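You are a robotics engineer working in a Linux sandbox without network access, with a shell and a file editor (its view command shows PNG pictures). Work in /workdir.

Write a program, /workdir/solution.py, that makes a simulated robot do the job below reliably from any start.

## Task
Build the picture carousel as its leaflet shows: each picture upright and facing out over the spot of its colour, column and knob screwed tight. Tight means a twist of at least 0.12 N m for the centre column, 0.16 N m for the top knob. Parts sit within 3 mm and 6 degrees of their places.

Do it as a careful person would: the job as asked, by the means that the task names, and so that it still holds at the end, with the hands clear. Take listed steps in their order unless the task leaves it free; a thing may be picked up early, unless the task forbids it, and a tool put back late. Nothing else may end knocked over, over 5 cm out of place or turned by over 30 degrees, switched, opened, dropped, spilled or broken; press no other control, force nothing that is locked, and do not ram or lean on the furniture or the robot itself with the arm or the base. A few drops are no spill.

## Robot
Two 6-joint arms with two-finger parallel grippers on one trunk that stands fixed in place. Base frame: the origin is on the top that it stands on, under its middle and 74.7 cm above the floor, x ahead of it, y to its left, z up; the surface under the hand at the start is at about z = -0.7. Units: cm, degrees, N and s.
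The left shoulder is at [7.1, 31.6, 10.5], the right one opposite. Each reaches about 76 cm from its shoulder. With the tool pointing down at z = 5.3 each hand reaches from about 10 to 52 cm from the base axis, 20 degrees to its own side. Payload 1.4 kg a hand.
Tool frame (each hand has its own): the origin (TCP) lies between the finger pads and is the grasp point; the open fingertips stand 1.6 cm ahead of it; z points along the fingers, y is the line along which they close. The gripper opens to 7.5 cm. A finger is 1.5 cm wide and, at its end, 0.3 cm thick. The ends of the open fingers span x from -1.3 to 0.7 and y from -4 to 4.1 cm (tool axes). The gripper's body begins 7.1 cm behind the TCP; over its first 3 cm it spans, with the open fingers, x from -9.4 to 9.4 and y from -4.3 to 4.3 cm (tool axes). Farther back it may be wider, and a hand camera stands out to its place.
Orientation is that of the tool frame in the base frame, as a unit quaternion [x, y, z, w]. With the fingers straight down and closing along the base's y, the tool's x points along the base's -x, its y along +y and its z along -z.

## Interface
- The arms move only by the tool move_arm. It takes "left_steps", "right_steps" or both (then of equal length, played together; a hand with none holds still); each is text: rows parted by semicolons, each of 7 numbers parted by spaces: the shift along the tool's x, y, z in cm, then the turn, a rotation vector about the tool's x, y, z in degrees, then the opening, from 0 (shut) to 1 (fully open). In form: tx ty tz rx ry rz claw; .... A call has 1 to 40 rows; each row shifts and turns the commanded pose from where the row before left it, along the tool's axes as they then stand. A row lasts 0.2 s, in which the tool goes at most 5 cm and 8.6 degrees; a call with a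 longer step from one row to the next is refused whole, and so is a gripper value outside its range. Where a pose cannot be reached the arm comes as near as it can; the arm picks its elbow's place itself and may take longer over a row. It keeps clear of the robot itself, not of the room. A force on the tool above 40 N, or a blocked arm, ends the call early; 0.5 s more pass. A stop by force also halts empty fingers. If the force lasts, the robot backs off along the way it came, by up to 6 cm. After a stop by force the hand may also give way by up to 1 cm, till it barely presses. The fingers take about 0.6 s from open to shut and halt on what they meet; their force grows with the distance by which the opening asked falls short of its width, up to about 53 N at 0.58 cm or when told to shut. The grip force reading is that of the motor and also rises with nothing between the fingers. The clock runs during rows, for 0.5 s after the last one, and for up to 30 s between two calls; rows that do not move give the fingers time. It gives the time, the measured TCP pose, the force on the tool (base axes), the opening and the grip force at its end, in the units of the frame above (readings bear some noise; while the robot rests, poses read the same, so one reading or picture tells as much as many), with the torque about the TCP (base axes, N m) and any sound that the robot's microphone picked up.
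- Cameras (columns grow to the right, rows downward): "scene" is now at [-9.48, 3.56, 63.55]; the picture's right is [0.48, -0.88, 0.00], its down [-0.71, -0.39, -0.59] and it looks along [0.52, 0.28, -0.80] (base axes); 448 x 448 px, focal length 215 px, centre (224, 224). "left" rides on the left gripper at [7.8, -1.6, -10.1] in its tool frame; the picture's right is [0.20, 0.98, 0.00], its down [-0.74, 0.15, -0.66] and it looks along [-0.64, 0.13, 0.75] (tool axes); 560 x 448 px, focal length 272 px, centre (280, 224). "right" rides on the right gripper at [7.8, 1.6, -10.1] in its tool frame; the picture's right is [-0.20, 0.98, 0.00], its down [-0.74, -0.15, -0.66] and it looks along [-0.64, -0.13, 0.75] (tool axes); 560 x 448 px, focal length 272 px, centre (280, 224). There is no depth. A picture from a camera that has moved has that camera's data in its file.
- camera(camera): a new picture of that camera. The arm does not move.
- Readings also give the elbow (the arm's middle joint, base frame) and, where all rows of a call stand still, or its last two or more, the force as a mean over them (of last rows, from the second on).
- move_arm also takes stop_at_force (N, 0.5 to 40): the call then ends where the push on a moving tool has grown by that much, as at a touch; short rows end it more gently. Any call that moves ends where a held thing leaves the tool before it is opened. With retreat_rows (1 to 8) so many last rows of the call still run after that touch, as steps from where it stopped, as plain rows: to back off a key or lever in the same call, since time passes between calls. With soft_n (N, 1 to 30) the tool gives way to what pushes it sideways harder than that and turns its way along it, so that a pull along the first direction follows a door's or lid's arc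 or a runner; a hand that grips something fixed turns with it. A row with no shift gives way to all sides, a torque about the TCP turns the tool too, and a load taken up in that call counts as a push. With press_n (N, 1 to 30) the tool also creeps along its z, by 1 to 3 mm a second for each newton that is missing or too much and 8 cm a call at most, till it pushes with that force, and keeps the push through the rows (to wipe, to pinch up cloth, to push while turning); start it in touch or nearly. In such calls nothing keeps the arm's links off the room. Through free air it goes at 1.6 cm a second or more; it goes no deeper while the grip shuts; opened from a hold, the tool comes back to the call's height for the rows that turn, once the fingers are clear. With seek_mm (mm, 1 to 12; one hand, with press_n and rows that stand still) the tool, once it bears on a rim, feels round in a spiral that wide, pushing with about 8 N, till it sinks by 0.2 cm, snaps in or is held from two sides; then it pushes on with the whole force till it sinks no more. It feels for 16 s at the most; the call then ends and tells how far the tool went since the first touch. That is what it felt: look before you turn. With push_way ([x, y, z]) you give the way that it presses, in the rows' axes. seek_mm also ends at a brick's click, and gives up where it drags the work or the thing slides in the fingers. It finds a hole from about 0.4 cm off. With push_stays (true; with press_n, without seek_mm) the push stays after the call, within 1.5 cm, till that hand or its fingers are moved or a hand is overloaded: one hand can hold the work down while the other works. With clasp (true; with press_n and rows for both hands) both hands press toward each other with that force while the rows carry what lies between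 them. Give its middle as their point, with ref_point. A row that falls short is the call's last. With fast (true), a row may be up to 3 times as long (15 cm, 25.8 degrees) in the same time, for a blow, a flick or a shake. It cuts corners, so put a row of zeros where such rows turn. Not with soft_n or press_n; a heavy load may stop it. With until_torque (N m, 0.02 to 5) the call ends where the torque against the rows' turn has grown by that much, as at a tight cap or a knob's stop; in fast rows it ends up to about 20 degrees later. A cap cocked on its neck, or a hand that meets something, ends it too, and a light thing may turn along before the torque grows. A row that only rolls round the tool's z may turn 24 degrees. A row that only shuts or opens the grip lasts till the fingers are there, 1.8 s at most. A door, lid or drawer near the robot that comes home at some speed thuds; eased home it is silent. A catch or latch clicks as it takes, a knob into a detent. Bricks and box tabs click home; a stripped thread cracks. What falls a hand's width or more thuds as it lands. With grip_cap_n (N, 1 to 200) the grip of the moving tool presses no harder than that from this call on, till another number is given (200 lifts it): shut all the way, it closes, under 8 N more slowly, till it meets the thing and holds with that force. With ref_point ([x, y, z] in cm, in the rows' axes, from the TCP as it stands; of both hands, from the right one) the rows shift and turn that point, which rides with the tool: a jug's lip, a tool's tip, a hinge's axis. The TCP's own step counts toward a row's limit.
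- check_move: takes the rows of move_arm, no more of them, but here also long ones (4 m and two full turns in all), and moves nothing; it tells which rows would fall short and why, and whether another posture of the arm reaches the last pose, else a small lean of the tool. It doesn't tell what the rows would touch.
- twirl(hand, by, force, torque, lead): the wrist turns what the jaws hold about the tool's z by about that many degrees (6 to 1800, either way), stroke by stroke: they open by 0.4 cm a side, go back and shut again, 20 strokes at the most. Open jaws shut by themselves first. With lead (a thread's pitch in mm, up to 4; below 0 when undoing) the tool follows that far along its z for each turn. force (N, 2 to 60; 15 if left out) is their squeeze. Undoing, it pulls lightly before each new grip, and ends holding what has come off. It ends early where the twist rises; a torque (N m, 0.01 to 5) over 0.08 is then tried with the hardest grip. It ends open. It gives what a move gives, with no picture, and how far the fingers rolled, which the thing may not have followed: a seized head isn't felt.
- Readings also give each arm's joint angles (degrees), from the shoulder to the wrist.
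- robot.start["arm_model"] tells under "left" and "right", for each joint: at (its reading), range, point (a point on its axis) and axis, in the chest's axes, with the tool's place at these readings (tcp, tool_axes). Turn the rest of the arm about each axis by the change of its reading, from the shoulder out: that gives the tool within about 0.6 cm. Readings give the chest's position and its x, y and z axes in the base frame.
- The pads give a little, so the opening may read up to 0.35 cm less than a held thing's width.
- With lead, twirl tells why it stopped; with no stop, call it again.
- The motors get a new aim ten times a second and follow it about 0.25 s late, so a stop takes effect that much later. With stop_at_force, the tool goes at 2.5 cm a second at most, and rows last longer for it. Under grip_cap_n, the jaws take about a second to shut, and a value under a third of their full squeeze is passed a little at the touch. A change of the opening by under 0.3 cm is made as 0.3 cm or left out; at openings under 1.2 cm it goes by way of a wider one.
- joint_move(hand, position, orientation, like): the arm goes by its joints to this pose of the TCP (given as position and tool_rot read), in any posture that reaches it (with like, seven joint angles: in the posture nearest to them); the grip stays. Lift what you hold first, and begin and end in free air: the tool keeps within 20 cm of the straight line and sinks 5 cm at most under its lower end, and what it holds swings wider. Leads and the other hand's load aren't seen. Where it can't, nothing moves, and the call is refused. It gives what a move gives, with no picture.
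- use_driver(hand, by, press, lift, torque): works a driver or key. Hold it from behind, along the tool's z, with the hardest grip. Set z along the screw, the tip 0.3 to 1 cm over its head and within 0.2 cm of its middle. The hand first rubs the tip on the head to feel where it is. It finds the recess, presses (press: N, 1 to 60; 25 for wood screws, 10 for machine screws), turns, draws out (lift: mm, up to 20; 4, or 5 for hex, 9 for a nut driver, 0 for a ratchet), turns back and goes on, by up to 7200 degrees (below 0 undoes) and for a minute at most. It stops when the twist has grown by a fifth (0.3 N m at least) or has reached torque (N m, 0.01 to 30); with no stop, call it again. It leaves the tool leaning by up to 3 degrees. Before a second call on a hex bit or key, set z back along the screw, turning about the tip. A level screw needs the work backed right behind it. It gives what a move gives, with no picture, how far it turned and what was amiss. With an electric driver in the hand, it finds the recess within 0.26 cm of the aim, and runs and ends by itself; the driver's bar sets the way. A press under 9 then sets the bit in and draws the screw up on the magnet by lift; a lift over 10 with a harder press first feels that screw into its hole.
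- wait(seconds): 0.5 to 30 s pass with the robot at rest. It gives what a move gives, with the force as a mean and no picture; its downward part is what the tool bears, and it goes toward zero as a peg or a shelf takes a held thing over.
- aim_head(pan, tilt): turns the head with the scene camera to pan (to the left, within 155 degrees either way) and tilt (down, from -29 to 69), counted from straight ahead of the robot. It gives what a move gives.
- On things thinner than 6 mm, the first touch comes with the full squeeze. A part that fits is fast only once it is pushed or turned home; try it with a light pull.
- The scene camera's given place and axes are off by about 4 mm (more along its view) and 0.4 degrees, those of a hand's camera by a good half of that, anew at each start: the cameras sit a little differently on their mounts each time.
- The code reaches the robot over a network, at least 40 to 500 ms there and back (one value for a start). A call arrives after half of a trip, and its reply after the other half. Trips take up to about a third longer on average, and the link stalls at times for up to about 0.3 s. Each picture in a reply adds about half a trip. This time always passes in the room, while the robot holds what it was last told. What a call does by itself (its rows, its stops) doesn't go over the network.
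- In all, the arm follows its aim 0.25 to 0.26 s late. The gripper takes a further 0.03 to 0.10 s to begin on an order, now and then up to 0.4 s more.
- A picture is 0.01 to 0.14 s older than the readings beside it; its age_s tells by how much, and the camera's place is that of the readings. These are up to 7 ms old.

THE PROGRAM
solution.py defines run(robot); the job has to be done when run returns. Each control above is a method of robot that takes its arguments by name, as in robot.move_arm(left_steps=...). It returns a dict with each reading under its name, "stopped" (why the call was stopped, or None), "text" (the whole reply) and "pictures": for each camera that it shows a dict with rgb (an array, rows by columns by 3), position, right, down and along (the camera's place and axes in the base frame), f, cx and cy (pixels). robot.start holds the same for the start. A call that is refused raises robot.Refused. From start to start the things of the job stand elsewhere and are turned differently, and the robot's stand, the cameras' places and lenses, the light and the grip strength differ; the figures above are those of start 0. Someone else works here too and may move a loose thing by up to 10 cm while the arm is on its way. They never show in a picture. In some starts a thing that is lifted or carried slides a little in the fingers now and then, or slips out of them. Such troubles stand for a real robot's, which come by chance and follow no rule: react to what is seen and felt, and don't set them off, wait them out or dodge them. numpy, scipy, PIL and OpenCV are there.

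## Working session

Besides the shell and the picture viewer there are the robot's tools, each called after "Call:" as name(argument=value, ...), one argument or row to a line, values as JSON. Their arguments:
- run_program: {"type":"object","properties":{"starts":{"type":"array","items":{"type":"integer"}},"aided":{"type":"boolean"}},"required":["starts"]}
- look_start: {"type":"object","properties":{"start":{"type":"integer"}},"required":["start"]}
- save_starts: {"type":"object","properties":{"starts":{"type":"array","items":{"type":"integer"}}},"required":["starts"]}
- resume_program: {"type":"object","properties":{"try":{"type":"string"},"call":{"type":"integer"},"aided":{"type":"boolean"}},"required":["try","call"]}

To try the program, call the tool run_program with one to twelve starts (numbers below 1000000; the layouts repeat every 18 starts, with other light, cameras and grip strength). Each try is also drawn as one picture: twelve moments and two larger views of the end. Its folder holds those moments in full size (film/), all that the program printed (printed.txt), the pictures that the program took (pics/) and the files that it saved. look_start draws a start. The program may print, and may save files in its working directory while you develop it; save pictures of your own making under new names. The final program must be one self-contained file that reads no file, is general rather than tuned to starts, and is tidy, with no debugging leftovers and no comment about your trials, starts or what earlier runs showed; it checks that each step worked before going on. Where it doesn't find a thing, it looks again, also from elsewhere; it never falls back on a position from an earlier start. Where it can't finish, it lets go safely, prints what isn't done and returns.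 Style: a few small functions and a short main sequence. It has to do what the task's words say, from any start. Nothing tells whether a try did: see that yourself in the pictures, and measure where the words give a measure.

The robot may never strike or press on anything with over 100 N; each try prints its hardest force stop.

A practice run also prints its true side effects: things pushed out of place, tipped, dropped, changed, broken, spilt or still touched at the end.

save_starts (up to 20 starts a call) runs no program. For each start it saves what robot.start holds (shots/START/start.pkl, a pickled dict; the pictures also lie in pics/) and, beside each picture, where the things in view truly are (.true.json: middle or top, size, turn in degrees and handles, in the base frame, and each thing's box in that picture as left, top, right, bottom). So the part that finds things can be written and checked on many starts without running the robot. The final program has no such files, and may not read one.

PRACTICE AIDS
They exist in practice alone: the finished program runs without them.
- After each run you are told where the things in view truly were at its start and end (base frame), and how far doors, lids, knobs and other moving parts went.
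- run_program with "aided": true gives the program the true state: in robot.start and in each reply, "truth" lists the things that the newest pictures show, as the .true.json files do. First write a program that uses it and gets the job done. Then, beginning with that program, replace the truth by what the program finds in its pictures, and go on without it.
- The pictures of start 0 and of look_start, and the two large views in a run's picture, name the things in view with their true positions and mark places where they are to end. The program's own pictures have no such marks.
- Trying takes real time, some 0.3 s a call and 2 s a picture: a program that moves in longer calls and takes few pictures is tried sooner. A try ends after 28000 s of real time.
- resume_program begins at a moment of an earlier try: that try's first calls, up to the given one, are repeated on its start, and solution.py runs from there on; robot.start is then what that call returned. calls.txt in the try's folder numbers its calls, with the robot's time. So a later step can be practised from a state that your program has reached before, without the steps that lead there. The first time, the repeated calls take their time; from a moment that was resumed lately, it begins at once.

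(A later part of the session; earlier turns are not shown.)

```bash
cd /workdir; cat src/e_arm.py src/f_cell.py
```

```text
# ---------------------------------------------------------------- arms

MOUNTS = {"left": [7.785, -1.565, -10.08, -34.40, -27.93, 74.70], "right": [7.875, 1.667, -10.0, -29.58, -36.23, 96.79]}
LOWEST = np.array([-140, -60, 26, -84, 10, -113])
HIGHEST = np.array([165, 112, 150, 85, 170, 113])
STICTION = np.array([0.5, 1.05, 0.9, 1.0, 0.7, 0.75])
SCATTER = np.array([0.15, 0.25, 0.28, 0.28, 0.13, 0.13])
BACKLASH = np.array([0.22, 0.05, 0.02, 0.05, 0.08, 0.07])
WOBBLE = [0.07, 0.06, 0.06, 0.1, 0.08, 0.1]
DRIFT = [0.04, 0.08, 0.08, 0.1, 0.05, 0.05]
STIFFNESS = np.radians([80, 80, 80, 10, 10, 10])  # N m per degree
FULL_GAP = 7.5
FOLDED, PARKED, LOOKOUT = np.array([[0, -25.0, 95, 70, 90, 0], [0, -38, 47, 25, 90, 0], [0, -8, 84, 84, 90, 0]])
SHOULDER = np.array([0, 1.0, 0, 0, 0, 0])
FINGER_BALLS = np.array([(0.35, 1.3, 0.25), (-0.3, 1.3, 0.25), (0.35, 0.4, 0.35), (-1, 0.4, 0.35), (0.3, -1, 0.5), (-0.9, -1, 0.5),
                         (-2, -1, 0.5), (0.2, -2.6, 0.8), (-1.5, -2.6, 0.8), (-3.2, -2.6, 0.8), (0, -4.5, 1.2), (-2.5, -4.5, 1.2),
                         (-5, -4.6, 1.2), (0, -6, 1.5), (-3, -6, 1.5), (-6, -6, 1.5), (-8.6, -6.4, 1.5)])  # x, z, radius
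HAND_BALLS = np.array([(x, y, -8.2, 2) for x in (-7.6, -4.4, -1.2) for y in (-3, 0, 3)]
                      + [(-4.4, 0, -11, 3.5), (-4.4, 0, -16.6, 4.5), (1, 0, -11.3, 1.6), (4.5, 0, -11.2, 1.9)])


class Arm:
    """One arm: where it is told to be (aim), where it reads (q), and how the truth differs from that."""
    parent = None

    def __init__(self, robot, belief, name):
        self.robot, self.belief, self.name, self.side = robot, belief, name, 1 if name == "left" else -1
        self.base = Frame(belief, None, shift(6, 30 * self.side) @ rot("y", -0.9), [1.3, 0.3, 0.6, 0.3, 0.4, 0.2])
        self.camera = Frame(belief, self, to_pose(MOUNTS[name]), [0.16, 0.16, 0.3, 0.22, 0.22, 0.22])
        self.fingers = Part(belief, "fingers", OPEN_FINGERS, self, np.eye(4), np.zeros(6))
        self.flange = Frame(belief, None, np.eye(4), [0.15, 0.1, 0.2, 0, 0, 0])
        self.grip = Frame(belief, self, np.eye(4), np.zeros(6))
        self.offsets, self.sag, self.wobble = np.zeros(6), np.array([0, 0.05, 0.06, 0.5, 0.7, 0.5]), np.zeros(6)
        self.index = belief.sign_up(self, 18)
        belief.forget(self.index, [0.3, 0.6, 1.2, 3.5, 0.6, 3.5] + [0, 0.03, 0.08, 0.3, 0.4, 0.4] + WOBBLE)
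        self.read(robot.start)
        self.aim, self.opening, self.in_step, self.held = self.q, FULL_GAP, False, None
        self.lag = 0.8 * STICTION

    def read(self, reply):
        pose = shift(*reply[self.name + "_position"])
        pose[:3, :3] = Rotation.from_quat(reply[self.name + "_tool_rot"]).as_matrix()
        self.read_pose(pose)
        self.reply, self.gap = reply, reply[self.name + "_finger_gap"]
        self.parked = abs(np.delete(reply[self.name + "_joint angles"], 2) - PARKED).max() < 10
        if self.parked:  # the wrist is behind the base, which the pose does not tell
            self.q = PARKED

    def read_pose(self, pose):
        self.q = inverse(self.side, shift(-6, -30 * self.side) @ pose)

    def correct(self, step):
        self.offsets, self.sag, self.wobble = np.array([self.offsets, self.sag, self.wobble]) + step.reshape(3, 6)

    def errors(self, q):
        play = BACKLASH * np.clip((self.aim - self.q) / 0.4, -1, 1)
        return self.offsets + self.sag * gravity_torques(self.side, q) + self.wobble - play

    def pose(self, q=None):
        """The true pose of the tool, now or at other joint readings."""
        q = self.q if q is None else q
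        return self.base.pose() @ forward(self.side, q + self.errors(q)) @ self.flange.local

    def distance(self, pose):
        return norm((pose - self.base.pose())[:2, 3])

    def bearing(self, point):
        return np.degrees(np.arctan2(*(point - self.base.pose()[:3, 3])[1::-1]))

    def solve(self, pose):
        """The joint readings at which the tool truly has this pose."""
        q = inverse(self.side, inv(self.base.pose()) @ pose @ inv(self.flange.local))
        return q - self.errors(q - self.offsets)

    def jacobian(self):
        twists, jacobian = self.joint_twists(self.q, np.zeros(3)), self.base.jacobian()
        jacobian[:, self.index] = np.c_[twists, twists * gravity_torques(self.side, self.q), twists]
        jacobian[:, self.flange.index] = adjoint(self.pose())
        return jacobian

    def solids(self):
        """The gripper, as it hides things from its camera."""
        half = self.gap / 2
        places = [shift(0, half), shift(0, -half) @ np.diag([1, -1, 1, 1])]
        return np.concatenate([PALM] + [FINGER @ inv(place) for place in places]) @ inv(self.pose())

    def hand_balls(self, q, gap):
        """Centres and radii of balls that cover the hand."""
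        x, z, radius = FINGER_BALLS.T
        fingers = [np.c_[x, side * (gap / 2 + radius), z, radius] for side in (-1, 1)]
        balls = np.concatenate(fingers + [HAND_BALLS, [(8.4, -1.6 * self.side, -11, 2.2)]])
        return apply(self.pose(q), balls[:, :3]), balls[:, 3]

    def limb_balls(self, q):
        """The same for the base, the upper arm (seven balls together), the forearm and the wrist."""
        frames = [self.base.pose() @ frame for frame, _ in links(self.side, q)]
        places = {0: [(0, 0, -7), (0, 0, -2)], 1: [(0, 0, z) for z in (0, 6.5, 13, 19.5, 26)],
                  2: [(x, 0, 6) for x in (2, 8, 14, 19, 24.5)], 3: [(3, 0, 4), (7.4, 0, 5)]}
        return np.concatenate([apply(frames[j], np.array(points)) for j, points in places.items()], -2), np.full(14, 4.6)

    def balls(self):
        return [np.concatenate(both) for both in zip(self.hand_balls(self.q, self.gap), self.limb_balls(self.q))]

    def joint_twists(self, q, point):
        """How each joint moves a point of the tool, and turns the tool, per degree."""
        joints = links(self.side, q + self.errors(q))
        twists = np.array([np.r_[np.radians(np.cross(frame[:3, 3], axis)), axis] for frame, axis in joints]).T
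        return adjoint(shift(*-point) @ self.base.pose()) @ twists

    def strain(self, q, point, force):
        """How far the aim has to lie beyond the soft joints to exert this force at the point."""
        return np.degrees(self.joint_twists(q, point)[:3].T) @ force / 100 / STIFFNESS

    def picture(self):
        picture = self.robot.camera(camera=self.name)["pictures"][self.name]
        self.read_pose(camera_pose(picture) @ inv(to_pose(MOUNTS[self.name])))
        self.wobble = np.zeros(6)
        self.belief.forget(self.index[12:], WOBBLE)
        return picture

    def rows_to(self, aim, pace):
        """Rows along the straight way of the joints, at this share of the top speed."""
        for count in range(1, 400):
            poses = forward(self.side, np.linspace(self.aim, aim, count + 1))
            steps = np.array([to_twist(step) for step in inv(poses[:-1]) @ poses[1:]])
            if norm(steps[:, :3], axis=1).max() < 4.9 * pace and norm(steps[:, 3:], axis=1).max() < 8.5 * pace:
                break
        self.aim = aim
        return [" ".join(f"{value:.5f}" for value in [*step, self.opening / FULL_GAP]) for step in steps]

    def send(self, aims, pace=1.0):
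        """Commands the joints through these aims."""
        rows = [row for aim in aims for row in self.rows_to(np.clip(aim, LOWEST - 2.5, HIGHEST + 2.5), pace)]
        for first in range(0, len(rows), 40):
            with suppress(self.robot.Refused):
                self.read(self.robot.move_arm(**{self.name + "_steps": ";".join(rows[first:first + 40])}, fast=pace > 1))
                if not self.reply["stopped"] and "out of reach" not in self.reply["text"]:
                    continue
            self.aim, self.in_step = self.q, False
            raise Trouble(f"the {self.name} arm was stopped")

    def joint_move(self, aim):
        """This also sets the robot's own aim anew, which is unknown after a stop or a hard push."""
        pose = shift(6, 30 * self.side) @ forward(self.side, aim)
        with suppress(self.robot.Refused):
            self.read(self.robot.joint_move(hand=self.name, position=pose[:3, 3].tolist(),
                                            orientation=Rotation.from_matrix(pose[:3, :3]).as_quat().tolist(),
                                            like=np.insert(aim, 2, 0).tolist()))
            self.aim, self.in_step = aim, True

    def move(self, goals, pace=1.0, rest=1):
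        """Brings the joint readings through these goals, aiming ahead of them by the joints' friction."""
        aims, last, lead = [], self.q, self.aim - self.q
        for goal in goals:
            lead = np.where(abs(goal - last) > 0.15, 0.8 * STICTION * np.sign(goal - last), np.clip(lead, -STICTION, STICTION))
            aims, last = aims + [goal + lead], goal
        self.send([self.q + aims[0] - goals[0]] * (pace < 1) + aims + aims[-1:] * rest, pace)

    def steady(self, q):
        """The aim at which elbow and wrist creep least from these angles while other joints move."""
        return np.r_[self.aim[:2], q[2:] + [-0.3, 0.2, 0, 0]]

    def trim(self, goal, joints):
        """Sets these joints finely: each takes a run-up and stops behind its aim by as much as it last did."""
        run_up = np.where(joints, np.minimum(goal - 1.0 - np.maximum(STICTION, self.lag), self.aim), self.steady(goal))
        aim = np.where(joints, goal + self.lag, self.steady(goal))
        self.send([run_up, *np.linspace(run_up, aim, 4), aim], 0.25)
        self.lag += 0.5 * joints * (np.clip(aim - self.q, -STICTION, 2.5 * STICTION) - self.lag)

    def open(self, gap):
        self.opening = gap
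        self.send([self.aim, self.aim])


def camera_pose(picture):
    pose = shift(*picture["position"])
    pose[:3, :3] = Rotation.from_matrix(np.transpose([picture["right"], picture["down"], picture["along"]])).as_matrix()
    return pose


# ---------------------------------------------------------------- the bench

# A paint is a middle and a spread of log(red / green), log(blue / green) and log(brightness).
BLACK = (-0.03, 0.05, -1.5), (0.1, 0.1, 0.35)
PLATE_WOOD = (0.31, -0.22, -1.0), (0.1, 0.15, 0.5)
ROD_WOOD = (0.42, -0.55, -1.9), (0.18, 0.35, 0.6)
PURPLE = (0.22, 0.34, -1.0), (0.12, 0.14, 0.5)
BLUE = (-0.27, 0.27, -1.0), (0.12, 0.12, 0.35)
# How a thing on the table is found: its paint, the height and size of a patch of that, the share of its edges that
# has to show and, if other kits hold things much like it, the thing near which it is sought.
Look = namedtuple("Look", "paint height size least neighbour", defaults=[None])
NOWHERE = shift(0, 0, -500)


def standing(slide, turn):
    """The doubt about a thing that stands flat on its support."""
    return [slide, slide, 0.01, 0.05, 0.05, turn]


def sliding(slide, turn):
    return [slide, slide, 0, 0, 0, turn]


def level(pose, z):
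    return shift(pose[0, 3], pose[1, 3], z) @ rot("z", yaw_of(pose))


class Bench:
    """The robot and the kit: where everything is, and how the arms get round it."""

    def __init__(self, robot):
        self.robot, self.belief, self.parts, self.glide_heading = robot, Belief(), [], 0
        self.arms = [Arm(robot, self.belief, name) for name in MOUNTS]
        self.head = Frame(self.belief, None, shift(0, 0, 0.5) @ camera_pose(robot.start["pictures"]["scene"]), [0.4, 0.5, 0.7, 0.4, 0.4, 0.4])
        self.leaflet = self.add("leaflet", LEAFLET, None, shift(90))
        self.foot, self.turntable = self.add("foot", FOOT), self.add("turntable", TURNTABLE)
        self.column, self.roof = self.add("column", COLUMN), self.add("roof", ROOF)
        self.tray, self.post_rack = self.add("tray", TRAY), self.add("post rack", POST_RACK)
        self.picture_rack = self.add("picture rack", PICTURE_RACK)
        self.glides = [self.add("glide", GLIDE, self.tray, shift(0, y, 0.4)) for y in (7.7, 4.1, 0.5)]
        self.collar = self.add("collar", COLLAR, self.tray, shift(0, -3.3, 0.4))
        self.knob = self.add("knob", KNOB, self.tray, shift(0, -7.5, 0.4))
        self.posts = [self.add("post", POST, self.post_rack, shift(*hole, 0.6) @ rot("z", -60)) for hole in HOLES]
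        self.pictures = [self.add("picture", PICTURE, self.picture_rack, shift(*slot, 0.4) @ rot("z", -90)) for slot in SLOTS]
        self.looks = {self.picture_rack: Look(PURPLE, 6, 3, 0.45), self.turntable: Look(PLATE_WOOD, 0.4, 4, 0.57),
                      self.roof: Look(PLATE_WOOD, 0.4, 4, 0.55), self.post_rack: Look(ROD_WOOD, 5, 4, 0.4),
                      self.foot: Look(BLACK, 1, 3, 0.5), self.tray: Look(BLUE, 0.4, 3, 0.5, self.picture_rack),
                      self.column: Look(ROD_WOOD, 3.5, 0.8, 0.45, self.post_rack)}

    def add(self, name, shape, parent=None, local=NOWHERE):
        self.parts.append(Part(self.belief, name, shape, parent, local, standing(0.05, 1)))
        return self.parts[-1]

    def other(self, arm):
        return self.arms[arm is self.arms[0]]

    def off_walls(self, points):
        """How far the points lie from where walls may be: behind the leaflet, and some way beside the kit and the robot."""
        frame = inv(self.leaflet.pose())
        sides = [(frame @ thing.pose())[1, 3] for thing in [*self.looks, *(arm.base for arm in self.arms)]]
        behind, aside, _ = np.moveaxis(apply(frame, points), -1, 0)
        return np.min([10 - behind, aside - min(sides) + 32, max(sides) + 32 - aside], 0)

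    def covered(self, points, camera):
        eye, own = camera.pose()[:3, 3], [arm for arm in self.arms if arm is camera.parent]
        covered = hidden(points, eye, np.concatenate([thing.solids() for thing in self.parts + own]))
        for centres, radii in [arm.balls() for arm in self.arms if arm not in own]:
            rays = unit(points - eye)
            along = np.clip((centres - eye) @ rays.T, 0, norm(points - eye, axis=1))
            covered |= (norm(eye + along[..., None] * rays - centres[:, None], axis=2) < radii[:, None]).any(0)
        return covered

    def look(self, arm):
        return View(arm.picture(), arm.camera, self.covered)

    def overview(self):
        self.head.loosen([0.1] * 6)
        return View(self.robot.camera(camera="scene")["pictures"]["scene"], self.head, self.covered)

    def resting(self, part, place, yaw=0):
        """The pose of a part that has fallen at this place, onto the table and whatever is there."""
        radius = norm(part.shape.edges[:, 0, :2], axis=1).max() - 0.6
        under = np.concatenate([ring(60, share * radius) for share in np.linspace(0.05, 1, 20)])
        planes = np.concatenate([other.solids() for other in self.parts if other not in (part, self.leaflet)])
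        tops = -(planes[..., :2] @ (under + place).T + planes[..., 3:]) / planes[..., 2:3].clip(1e-3)
        ground = np.where(planes[..., 2:3] > -0.5, tops, np.inf).min(1).max(0).clip(0)
        facets = ConvexHull(np.r_[np.c_[under, ground], [-20 * UP]]).equations
        *normal, offset = max(facets[facets[:, 2] > 1e-3], key=lambda facet: facet[3] / facet[2])
        return to_pose([*place, -offset / normal[2], *np.degrees(np.cross(UP, normal))]) @ rot("z", yaw)

    def has_room(self, part, places):
        """Which places are not taken by the leaflet or by the things found so far, and not far from the part's neighbour."""
        look, solids = self.looks[part], np.concatenate([other.solids() for other in self.looks if other is not part])
        near = norm(places - look.neighbour.pose()[:3, 3], axis=-1) < 38 if look.neighbour else True
        return near & (distance_to(solids, places * [1, 1, 0]) > look.size) & (self.off_walls(places) > 2)

    def spot(self, view, part):
        """Looks for a part all over the free bench: fits it wherever its colour shows, and keeps the best fit."""
        paint, height, size, least, _ = self.looks[part]
        part.put(None, NOWHERE, np.zeros(6))
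        places = at_height(np.mgrid[0:90:1.0, -75:105:1.0].reshape(2, -1).T, height)
        places = places[view.shows(places) & self.has_room(part, places)]
        if not len(places):
            return False
        likeness, edges, finds = view.likeness(paint, places, size), part.shape.edges, []
        for _ in range(12):
            place, colour = places[likeness.argmax()], likeness.max()
            likeness[norm(places - place, axis=1) < 3 + size] = 0
            part.put(None, shift(*place[:2]), standing(1 + 0.7 * size, part.shape.period / 4))
            for _ in range(2):
                share, measurement = view.match(part)
                if measurement:
                    part.put(None, level(part.local @ to_pose(measurement[0]), 0), standing(0.7, 4))
            seen = view.shows(apply(part.local, edges[edges[:, 3, 2] > edges[:, 3, 2].max() - 0.1, 0])).mean()
            finds.append(((share * min(1, seen / 0.5) + 0.3 * colour) * self.has_room(part, part.local[:3, 3]), part.local))
        score, pose = max(finds, key=lambda find: find[0])
        part.put(None, shift(*pose[:3, 3]) @ rot("z", wrap(yaw_of(pose), part.shape.period)), standing(1.5, 8))
        if score < 0.42 or not view.fit(part, least) or not self.has_room(part, part.local[:3, 3]):
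            part.put(None, NOWHERE, np.zeros(6))
        return part.local is not NOWHERE

    def clearance(self, arm, q, gap, skip=(), loaded=False, shyness=0.7):
        """The least distance from the hand and its load to anything else, for each set of joint angles."""
        centres, radii = arm.hand_balls(q, gap)
        if loaded and arm.held:
            load = load_of(arm.held, inv(arm.pose()) @ arm.held.pose())
            centres, radii = np.concatenate([centres, apply(arm.pose(q), load)], -2), np.r_[radii, np.full(len(load), 0.1)]
        solids = np.concatenate([part.solids() for part in self.parts if part not in skip and part is not arm.held])
        distance = np.min([distance_to(solids, centres), centres[..., 2], self.off_walls(centres)], 0) - radii
        limbs, sizes = arm.limb_balls(q)
        own = norm(centres[..., None, :] - limbs[..., None, :7, :], axis=-1) - radii[:, None] - sizes[:7] - shyness
        least = np.where(own.min((-1, -2)) > 0, distance.min(-1), -1)
        mast = np.linspace(np.zeros(3), self.head.pose()[:3, 3], 14), np.linspace(1.5, 6, 14)
        others, other_radii = mast if self.other(arm) in skip else map(np.concatenate, zip(mast, self.other(arm).balls()))
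        apart = norm(np.concatenate([centres, limbs], -2)[..., None, :] - others, axis=-1) - np.r_[radii, sizes][:, None] - other_radii - 3
        return np.minimum(least, apart.min((-1, -2)))

    def route(self, arm, goal):
        """A clear way to the goal: the shoulder lifts the arm as far as needed, and lowers it again."""
        lifts = sorted([(a, b) for a in (0, 9, 18, 28, 42) for b in (0, 9, 18, 28, 42)], key=sum)
        ways = [[arm.q - a * SHOULDER, goal - b * SHOULDER] for a, b in lifts]
        ways += [[a, np.r_[a[0], posture[1:]], np.r_[b[0], posture[1:]], b] for a, b in ways for posture in (FOLDED, a, b)]
        for margin, shyness in ((2.0, 0.6), (2.0, -0.8), (0.8, -0.8)):
            for way in ways:
                path = np.concatenate([np.linspace(a, b, int(abs(b - a).max() / 2.5) + 2) for a, b in zip(way, way[1:])])
                if path[:, 1].min() > LOWEST[1] and self.clearance(arm, path, arm.opening, loaded=True, shyness=shyness).min() > margin:
                    return way + [goal]
        return None

    def travel(self, arm, goal):
        way = self.route(arm, goal)
        if not way:
            raise Trouble(f"there is no clear way for the {arm.name} arm")
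        way = [q for q, last in zip(way, [arm.q] + way) if abs(q - last).max() > 1e-6]
        self.belief.loosen(arm.index[:6], DRIFT)
        arm.move(way, 1.0 if arm.held else 1.6, rest=2)
        if not arm.in_step:
            arm.joint_move(arm.aim)

    def park(self, arm):
        """Folds the arm and, unless it holds something, leans it back out of the way."""
        if not arm.parked:
            self.travel(arm, FOLDED)
            arm.joint_move(FOLDED if arm.held else PARKED)

    def summon(self, arm):
        """Gives this arm the bench to itself."""
        self.park(self.other(arm))
        if arm.parked:
            arm.joint_move(FOLDED)


def load_of(part, pose):
    """Points that stand for a part with this pose in the hand."""
    return apply(pose, part.shape.edges[::len(part.shape.edges) // 125 + 1, 0])


def effort(q):
    """How awkward these joint angles are; without end beyond the joints' ranges."""
    cost = (q[..., 5] / 100) ** 2 + ((q[..., 4] - 90) / 45) ** 2 + np.exp((q[..., 3] - HIGHEST[3]) / 2) + np.exp((LOWEST[2] - q[..., 2]) / 6)
    return np.where(((q > LOWEST) & (q < HIGHEST)).all(-1), cost, np.inf)


def lifted(arm, q, height):
    """The joint angles from which the shoulder alone lowers the tool by this height to q."""
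    return q - np.multiply.outer(np.degrees(np.divide(height, norm(forward(arm.side, q)[:2, 3]) - 2)), SHOULDER)


def blindness(bench, arm, poses, points, skip):
    """For each pose of the tool, the share of the points that parts hide from its camera."""
    eyes = (poses @ arm.camera.local)[..., :3, 3]
    solids = np.concatenate([part.solids() for part in bench.parts if part not in skip])
    return np.mean([hidden(eyes.reshape(-1, 3), point, solids) for point in points], 0).reshape(eyes.shape[:-1])


def viewpoint(bench, arm, part, used=(), distances=(14,)):
    """Joint angles from which the hand's camera sees the part, unlike those used before; or None."""
    points = np.concatenate([load_of(member, member.pose()) for member in part.family()])
    middle = (points.min(0) + points.max(0)) / 2
    turn, pitch, roll, far = np.reshape(np.meshgrid(range(-40, 41, 20), range(10, 61, 10), range(-60, 61, 30), distances), (4, -1))
    poses = shift(*middle) @ rot("z", arm.bearing(middle) + turn) @ rot("y", 180 - pitch) @ rot("z", roll) @ shift(0.8 * (far - 15), 0, -14)
    q = arm.solve(poses)
    cost = 0.5 * effort(q) + (pitch / 45) ** 2 + far / 30 + 5 * blindness(bench, arm, poses, points[::len(points) // 10 + 1], part.family())
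    for before in used:
        cost += 1.5 * np.exp(-(((q - before)[:, 3:] / [40, 25, 60]) ** 2).sum(1))
    for best in np.argsort(cost)[:np.isfinite(cost).sum()]:
        if bench.clearance(arm, lifted(arm, q[best], [0, 4]), FULL_GAP, loaded=True).min() > 2.5 and bench.route(arm, q[best]):
            return q[best]
    return None


def find_leaflet(bench, view):
    """The leaflet stands behind the tray, leaning back."""
    bench.leaflet.put(None, bench.tray.pose() @ shift(8, 18) @ rot("y", 29), [3, 5, 1.5, 2, 2, 3])
    return view.fit(bench.leaflet)


def outlooks(bench):
    """Yields views of the bench: the scene camera's, those of the hands as they swing over it, and some behind the posts."""
    yield bench.overview()
    for arm in bench.arms:
        for heading in (-75, -40, -5, 30):
            bench.summon(arm)
            if bench.route(arm, np.r_[heading, LOOKOUT[1:]]):
                bench.travel(arm, np.r_[heading, LOOKOUT[1:]])
                yield bench.look(arm)
    yield from inspect(bench, bench.post_rack, (22,))


def inspect(bench, part, distances=(14, 22)):
    """Yields close views of the part, each from somewhere else."""
    for arm in sorted(bench.arms, key=lambda arm: (bool(arm.held), arm.distance(part.pose()))):
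        used, arm.opening = [], 0 if arm.held else FULL_GAP
        bench.summon(arm)
        while len(used) < 3 and (q := viewpoint(bench, arm, part, used, distances)) is not None:
            used.append(q)
            bench.travel(arm, q)
            yield bench.look(arm)


def locate(bench, part):
    """Measures a large part from close by. Tells whether it is about where it was believed to be."""
    for view in inspect(bench, part):
        part.loosen(sliding(2, part.shape.period / 3 if part in (bench.foot, bench.column) else 8))
        if view.fit(part, bench.looks[part].least):
            return part is not bench.column or bench.has_room(part, part.pose()[:3, 3])
    return False


def find(bench, part):
    """Looks for a large part from everywhere. If that is in vain, the part is left where it was believed to be."""
    pose = part.pose()
    for view in outlooks(bench):
        if bench.spot(view, part) and locate(bench, part):
            return
    part.put(None, pose, standing(1, 5))


def settle(bench, view, part, place):
    """Fits a fallen part near this place. Gives the share of its edges that is found, and its pose."""
    pose, share, period = shift(*place), 0, part.shape.period
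    for doubt in (1.5, 1.5, 0.3):
        part.put(None, bench.resting(part, pose[:2, 3], yaw_of(pose)), standing(doubt, doubt * period / 6))
        part.loosen(np.multiply([0, 0, 0.2, 1.5, 1.5, 0], period > 0))
        share, measurement = view.match(part)
        if share < (0.3 if period else 0.45):
            return 0, None
        pose = part.local @ to_pose(measurement[0])
    whole = len(view.visible_edges(part)) > (0.3 if period else 0.45) * len(part.shape.edges)
    alone = all(twin is part or norm((twin.pose() - pose)[:2, 3]) > 1.2 for twin in bench.parts if twin.shape is part.shape)
    return share * whole * alone, pose if period else bench.resting(part, pose[:2, 3])


def seek(bench, part):
    """Looks in widening circles for a part that may have fallen. If that is in vain, it is left where it was believed to be."""
    centre, parent, local = part.pose()[:2, 3], part.parent, part.local
    for middle in [centre, *ring(6, 15, 0, centre), *ring(12, 30, 0, centre)]:
        part.put(None, bench.resting(part, middle), np.zeros(6))
        for view in islice(inspect(bench, part, (22, 28)), 3 if middle is centre else 1):
            places = middle + np.mgrid[-9:10:3, -9:10:3].reshape(2, -1).T
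            share, pose = max((settle(bench, view, part, place) for place in places), key=lambda find: find[0])
            if share > 0.62:
                part.put(None, pose, [0.3, 0.3, 0.1, 1, 1, 2] if part.shape.period else standing(0.3, 0))
                return
            part.put(None, bench.resting(part, middle), np.zeros(6))
    part.put(parent, local, standing(1, part.shape.period / 12))


def survey(bench):
    """Parks the arms and finds the kit. The leaflet comes early, so that its pictures are not taken for parts."""
    for arm in bench.arms:
        if not arm.parked:
            arm.move([arm.q - 15 * SHOULDER, np.r_[arm.q[0], FOLDED[1:]], FOLDED], 1.6)
            arm.joint_move(PARKED)
    view = bench.overview()
    if bench.spot(view, bench.picture_rack) and bench.spot(view, bench.tray):
        find_leaflet(bench, view)
    unseen = list(bench.looks)
    for view in outlooks(bench):
        if not (unseen := [part for part in unseen if not bench.spot(view, part)]):
            break
    else:
        raise Trouble(f"the {unseen[0].name} is nowhere to be seen")
    for arm in bench.arms:
        bench.park(arm)
    find_leaflet(bench, bench.overview())


def calibrate(bench, arm):
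    """Looks at the large parts from varied postures, which teaches the filter the arm's errors."""
    large = [bench.turntable, bench.foot, bench.roof, bench.picture_rack, bench.post_rack, bench.tray]
    near = sorted(large[:4], key=lambda part: arm.distance(part.pose()))
    used = []
    bench.summon(arm)
    for part in [near[0], near[0], near[1], near[0], near[2], near[1], near[0]]:
        q = viewpoint(bench, arm, part, used)
        if q is not None:
            used.append(q)
            bench.travel(arm, q)
            view = bench.look(arm)
            view.fit(arm.fingers, 0.55)
            if view.fit(part, 0.5):
                for other in large:
                    if other is not part and view.shows(apply(other.pose(), other.shape.edges[:, 0])).mean() > 0.35:
                        view.fit(other, 0.5)
```

```bash
cd /workdir; cat src/g_hand.py
```

```text
# ---------------------------------------------------------------- taking and placing

# For each part: its width in the fingers, the height of the fingertips on it, the length of finger that
# touches it, and the directions from which it can be taken.
GRIPS = {"glide": (1.4, 0.45, 0.65, range(0, 360, 15)), "turntable": (2.8, 1.75, 1.4, range(0, 360, 15)),
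         "column": (2.2, 4.7, 2.0, range(0, 360, 45)), "post": (1.9, 7.6, 2.0, range(0, 360, 60)),
         "picture": (0.3, 6.4, 2.2, (90, 270)), "roof": (2.7, 0.8, 1.0, range(30, 360, 60)),
         "collar": (2.1, 0.05, 0.7, range(0, 360, 15)), "knob": (2.6, 0.4, 1.4, range(0, 360, 15))}
SUBSETS = np.array([joints for joints in np.ndindex(2, 1, 2, 2, 2, 2)][1:], bool)


def pad_of(part):
    """The point between the fingers, in the tool's frame, that holds this part."""
    length = GRIPS[part.name][2]
    return np.array([0.45 - 0.33 * length, 0, 1.55 - length / 2])


def grasp_of(part, direction, pitch):
    """The pose of the tool on the part, with the fingers closing along this direction."""
    _, tips, length, _ = GRIPS[part.name]
    height = tips + length / 2 * np.cos(np.radians(pitch)) + 0.4 * abs(np.sin(np.radians(pitch)))
    return shift(0, 0, height) @ rot("z", direction - 90) @ rot("y", 180 - pitch) @ shift(*-pad_of(part))


def gap_for(part):
    return GRIPS[part.name][0] + 1.7


def overlap(part):
    """How far the fingers reach down over the part."""
    return part.shape.edges[:, 0, 2].max() - GRIPS[part.name][1]


def crowding(bench, arm, q, part):
    """A cost for bringing the hand down to these joint angles so close to other things that it may brush them."""
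    way = lifted(arm, q, [0.9 * (GRIPS[part.name][1] < 2), 3, 6])
    gaps = gap_for(part), 0.7 * GRIPS[part.name][0]
    lack = 0.15 - min(bench.clearance(arm, way, gap, part.family() + [bench.other(arm)]).min() for gap in gaps)
    return 0 if lack < 0 else 5 + 20 * lack if lack < 0.9 else np.inf


def plan(bench, part, seats, depth):
    """The cheapest way to bring the part into one of the seats: cost, arm, grasp and the seat's number."""
    direction, pitch = np.reshape(np.meshgrid(GRIPS[part.name][3], np.arange(-30, 70, 2.5 if part.shape is PICTURE else 5)), (2, -1))
    grasps, plans, holders = grasp_of(part, direction, pitch), [], [arm for arm in bench.arms if arm.held is part]
    if holders:
        grasps, pitch = inv(part.pose()) @ holders[0].pose()[None], 0
    starts, ends = part.pose() @ grasps, seats[:, None] @ grasps
    for arm in holders or bench.arms:
        take, give, above = arm.solve(starts), arm.solve(ends), arm.solve(shift(0, 0, max(depth, min(overlap(part), 3))) @ ends)
        cost = effort(take) + np.maximum(effort(give), effort(above)) + ((pitch - 8) / 25) ** 2
        if part.shape is PICTURE:  # the arm is most exact across its own plane
            cost += (give[..., 5] / 18) ** 2
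        cost += 4 * blindness(bench, arm, shift(0, 0, 2) @ starts, apply(part.pose(), at_height(ring(4, 1), GRIPS[part.name][1])), [part])
        for row, seat in zip(cost, shift(0, 0, depth + 0.1) @ seats):
            row += 3 * blindness(bench, arm, shift(0, 0, 1) @ seat @ grasps, apply(seat, at_height(ring(4, 1), 0)), [part])
        checked_take, checked_give = np.zeros(len(grasps), bool), np.zeros(cost.shape, bool)
        while np.isfinite(cost.min()):
            seat, grasp = np.unravel_index(cost.argmin(), cost.shape)
            if not checked_take[grasp]:
                cost[:, grasp] += crowding(bench, arm, take[grasp], part)
                checked_take[grasp] = True
            elif not checked_give[seat, grasp]:
                alike = norm(give - give[seat, grasp], axis=-1) < 1
                cost[alike] += crowding(bench, arm, give[seat, grasp], part)
                checked_give |= alike
            else:
                plans.append((cost[seat, grasp], arm, grasps[grasp], seat))
                break
    return min(plans, key=lambda option: option[0], default=None)


def landing(arm, target, point, tolerance):
    """Where the shoulder alone would set a point of the tool down, compared with its place at the target.

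    Gives the joint angles there, the miss in units of the tolerance, and the best changes of the other joints.
    The tolerance is given along the pads, across them and upward.
    """
    q, wanted = arm.q.copy(), apply(target, point)[0]
    for _ in range(4):
        place = apply(arm.pose(q), point)[0]
        ways = arm.joint_twists(q, place)
        q[1] += (wanted[2] - place[2]) / ways[2, 1]
    scale = adjoint(rot("z", 90 - yaw_of(target @ rot("z", 90)))) / np.c_[tolerance]
    miss = scale @ np.r_[wanted - place, to_twist(target @ inv(arm.pose(q)))[3:]]
    ways = scale @ (ways - np.outer(ways[:, 1], ways[2] / ways[2, 1]))
    steps = np.linalg.pinv(ways * SUBSETS[:, None]) @ miss * SUBSETS
    risk = ((miss - steps @ ways.T) ** 2).sum(1) + 0.15 * SUBSETS @ (norm(ways, axis=0) * SCATTER) ** 2
    risk += 10 * (((miss - steps @ ways.T) ** 2).sum(1) > 0.7)
    return q, norm(miss), steps[risk.argmin()]


def line_up(arm, sight, height, tolerance):
    """Hovers so that lowering the shoulder alone hits the target. `sight` looks and gives target and point."""
    for attempt in range(6):
        target, point = sight()
        for trims in range(5):
            q, miss, steps = landing(arm, target, point, tolerance)
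            above = apply(arm.pose(arm.q + steps), point)[0, 2] - apply(target, point)[0, 2]
            high = abs(above - height - 0.2) > 0.6
            if miss < (0.8 if trims else 1 + 0.2 * attempt) and not high:
                break
            arm.trim(lifted(arm, arm.q + steps, (height - above) * high), (steps != 0) | (SHOULDER * high > 0))
        if trims == 0:
            return q
    raise Trouble("the " + arm.name + " hand could not be lined up")


def is_gripped(arm, part):
    return arm.gap > 0.1 and abs(arm.gap - GRIPS[part.name][0]) < 0.3


def grip(arm, part):
    """Shuts the fingers on the part and checks that it is between them."""
    arm.open(0)
    if not is_gripped(arm, part):
        raise Missing(part)


def track(view, part):
    """Fits a part where it should be; if it fits clearly better nearby, it has been pushed or has slid there."""
    held = part.parent and not isinstance(part.parent, Part)
    if held and part.shape is PICTURE:
        frame, upsets = part.parent, [([0, 0, 0, 0.1, 0, 0.1], 0, 0)]
    elif held:
        frame, margin = part.parent, 0.3 if part.shape is GLIDE else 0.04 if part.shape.period else 0.1
        upsets = [([0.02, 0, 0.02, 0.1, 0.3, 0.1], 0, 1), ([0.3, 0, 0.6, 0.5, 6, 1], margin, 1), ([0.5, 0, 1, 1, 14, 8], margin + 0.08, 0.45)]
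    else:
        frame, loose = part, not part.parent or part.parent.shape is TRAY
        upsets = [(sliding(0.05, 1.5), 0, 1), (sliding(0.6 if part.parent else 1.2, 8), 0.12, 0.7),
                  (sliding(4, 8 * bool(part.shape.period)), 0.22, 0.5 * loose)]
    best, likeliest, covariance = 0.32, upsets[0][0], part.belief.covariance.copy()
    for doubt, margin, enough in upsets:
        frame.loosen(doubt)
        if best < enough and (score := view.match(part)[0] - margin) > best:
            best, likeliest = score, doubt
        part.belief.covariance = covariance.copy()
    frame.loosen(likeliest)
    return view.fit(part, part.shape.least)


def reach(bench, arm, part, grasp):
    """Brings the fingers round the part, steering by the hand's camera, and shuts them."""
    def sight():
        view, before = bench.look(arm), part.local
        if part.parent and not track(view, part.parent) and view.match(part)[0] < 0.6:
            raise Missing(part.parent)
        if not track(view, part):
            raise Missing(part)
        for twin in bench.parts:  # a search may have come upon one of the same kind
            if twin is not part and twin.shape is part.shape and norm((twin.pose() - part.pose())[:3, 3]) < 1:
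                twin.local = before
        return part.pose() @ grasp, pad_of(part)

    arm.opening = FULL_GAP * 0.75
    bench.travel(arm, lifted(arm, arm.solve(part.pose() @ grasp), overlap(part) + 3))
    q = line_up(arm, sight, overlap(part) + 1.2, [0.15, 0.15, 1, 2.5, 2.5, 2.5 if len(GRIPS[part.name][3]) < 9 else 10])
    arm.open(gap_for(part))
    for _ in range(7):
        arm.trim(q, SHOULDER > 0)
        lack = apply(part.pose() @ grasp - arm.pose(), pad_of(part))[0, 2]
        if abs(lack) < 0.2 * GRIPS[part.name][2]:
            break
        q[1] = lifted(arm, arm.q, lack)[1]
    view = bench.look(arm)
    for thing in filter(None, (part.parent, part)):
        view.fit(thing)
    grip(arm, part)


def hold(arm, part):
    """From here on the part rides with the hand, whose fingers have centred and squared it."""
    arm.held, arm.in_step, part.origin = part, False, (part.parent, part.local, arm.q)
    arm.grip.put(arm, shift(*pad_of(part)), [0.02, 0.04, 0.02, 0.7, 0.1, 1.5] if part.shape is PICTURE else [0.06, 0.04, 0.06, 0.7, 2, 1.5])
    pads, directions = inv(part.pose()) @ arm.grip.pose(), np.array(GRIPS[part.name][3])
    closing = yaw_of(pads @ rot("z", 90))
    square = rot("z", (directions[abs(wrap(directions - closing)).argmin()] if len(directions) < 9 else closing) - 90)
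    pads = inv(square) @ pads
    pads = square @ shift(pads[0, 3], 0, pads[2, 3]) @ rot("y", np.degrees(np.arctan2(pads[0, 2], pads[2, 2])))
    part.put(arm.grip, inv(pads), np.zeros(6))


def straight(arm, motion):
    """Joint angles along a straight motion of the tool, which leans outward where wrist or elbow near their stops."""
    twist = to_twist(inv(arm.pose()) @ motion @ arm.pose())
    poses = arm.pose() @ np.array([to_pose(share * twist) for share in np.linspace(0, 1, int(norm(twist[:3]) / 1.5) + 2)[1:]])
    axis = arm.joint_twists(arm.q, np.zeros(3))[3:, 3]
    for _ in range(12):
        q = arm.solve(poses)
        lean = np.maximum(q[:, 3] - HIGHEST[3] - 1, LOWEST[2] - q[:, 2]).clip(0) / 3
        poses[:, :3, :3] = Rotation.from_rotvec(np.outer(-lean, axis), degrees=True).as_matrix() @ poses[:, :3, :3]
    return list(q)


def follow_slide(view, picture):
    """A held picture is seen edge-on, so that only the rounded end of its near edge shows whether it has slid."""
    side, heights = np.sign((inv(picture.pose()) @ view.camera.pose())[0, 3]), np.arange(5, -4, -0.05)
    slide = heights[view.end_of_colour(apply(picture.pose(), np.outer(heights, UP) + [2.8 * side, 0, 0]))] - 0.4
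    if -3 < slide < -0.5:
        picture.local = picture.local @ shift(0, 0, slide)


def check_hold(view, arm):
    if not is_gripped(arm, arm.held) or not track(view, arm.held):
        raise Trouble(f"the {arm.held.name} has slipped")
    if arm.held.shape is PICTURE:
        follow_slide(view, arm.held)


def watch(bench, arm, base):
    """Measures the held part and, unless that hides it, the base."""
    view = bench.look(arm)
    if len(view.visible_edges(base)) > 20 and not track(view, base):
        raise Missing(base)
    check_hold(view, arm)
    return view


def offer(bench, arm, base, mouth, tolerance, amend=lambda view: np.eye(4)):
    """Lines the held part's underside up over this pose on the base. Gives the joint angles at the touch."""
    def sight():
        amendment = amend(watch(bench, arm, base))
        in_hand = inv(arm.pose()) @ arm.held.pose()
        return base.pose() @ mouth @ amendment @ inv(in_hand), in_hand[:3, 3]

    return line_up(arm, sight, 1.0, tolerance)


def height_over(part, pose):
    return (inv(pose) @ part.pose())[2, 3]


def feel(arm, mouth, depth):
    """Drags the held part to and fro across the mouth with a light push, till it sinks in by this depth."""
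    part, drag = arm.held, 0.8
    for spot in ring(13, 0.3)[np.arange(0, 49, 7) % 13]:
        height = height_over(part, mouth)
        if height < -depth or norm((mouth - part.pose())[:2, 3]) > 0.8:
            break
        goal = mouth @ shift(*spot, min(height, 0.1) - 0.25)
        way, q = unit((goal - part.pose())[:3, 3] * [1, 1, 0]), arm.solve(goal @ inv(part.pose()) @ arm.pose())
        aim = q + arm.strain(q, goal[:3, 3], drag * way - 1.3 * UP) + 0.8 * STICTION * np.clip((q - arm.q) / 0.2, -1, 1)
        arm.send(np.linspace(arm.aim, aim, 4)[1:])
        drag = np.clip(drag + 1.3 * (goal - part.pose())[:3, 3] @ way, 0, 2)


def dip(arm, q, depth):
    """Lowers the shoulder alone, bit by bit, to this depth under q or till the held part bears on something."""
    push = arm.strain(q, arm.pose(q)[:3, 3], -1.5 * UP)
    for sink in np.linspace(0, depth, int(depth / 0.45) + 2)[1:]:
        aim, height = np.where(SHOULDER, lifted(arm, q, -sink) + arm.lag + push, arm.steady(arm.q)), arm.pose()[2, 3]
        arm.send([arm.steady(arm.q), aim, aim], 0.1)
        skid = (arm.pose(q) @ inv(arm.pose()) @ arm.held.pose() - arm.held.pose())[:2, 3]
        if arm.pose()[2, 3] > height - 0.12 or norm(skid) > 0.35 + 0.2 * sink:
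            return


def touch(part, base, rim):
    """Tells the filter that the held part rests at the height of this pose on the base."""
    base.loosen([0, 0, 0.15, 0, 0, 0])
    part.parent.loosen([0.1, 0, 0.1, 0, 0, 0])
    jacobian = (adjoint(inv(part.pose())) @ (part.jacobian() - base.jacobian()))[2:3]
    spread = jacobian @ part.belief.covariance @ jacobian.T
    part.belief.update([-height_over(part, base.pose() @ rim)], np.eye(1) / 0.03 ** 2, jacobian, spread)


def press(arm, force, rounds=2):
    """Pushes straight down with this force, while all joints are rocked out of their friction."""
    middle = arm.q + arm.strain(arm.q, arm.pose()[:3, 3], -force * UP)
    signs = np.array([[1, 1, -1, 1, 1, 1], [-1, 1, -1, 1, -1, -1], [-1, -1, 1, -1, -1, 1], [1, -1, 1, -1, 1, -1]] * rounds)
    arm.send([(arm.aim + middle) / 2, middle] + [middle + STICTION * sign for sign in signs] + [middle] * 2)


def let_go(arm, part):
    arm.held, arm.in_step = None, False
    arm.send([arm.q] * 2)
    arm.open(gap_for(part))
    way = straight(arm, shift(0, 0, overlap(part) + 0.5))
    arm.move(way + [lifted(arm, way[-1], 2)], 0.4)
```

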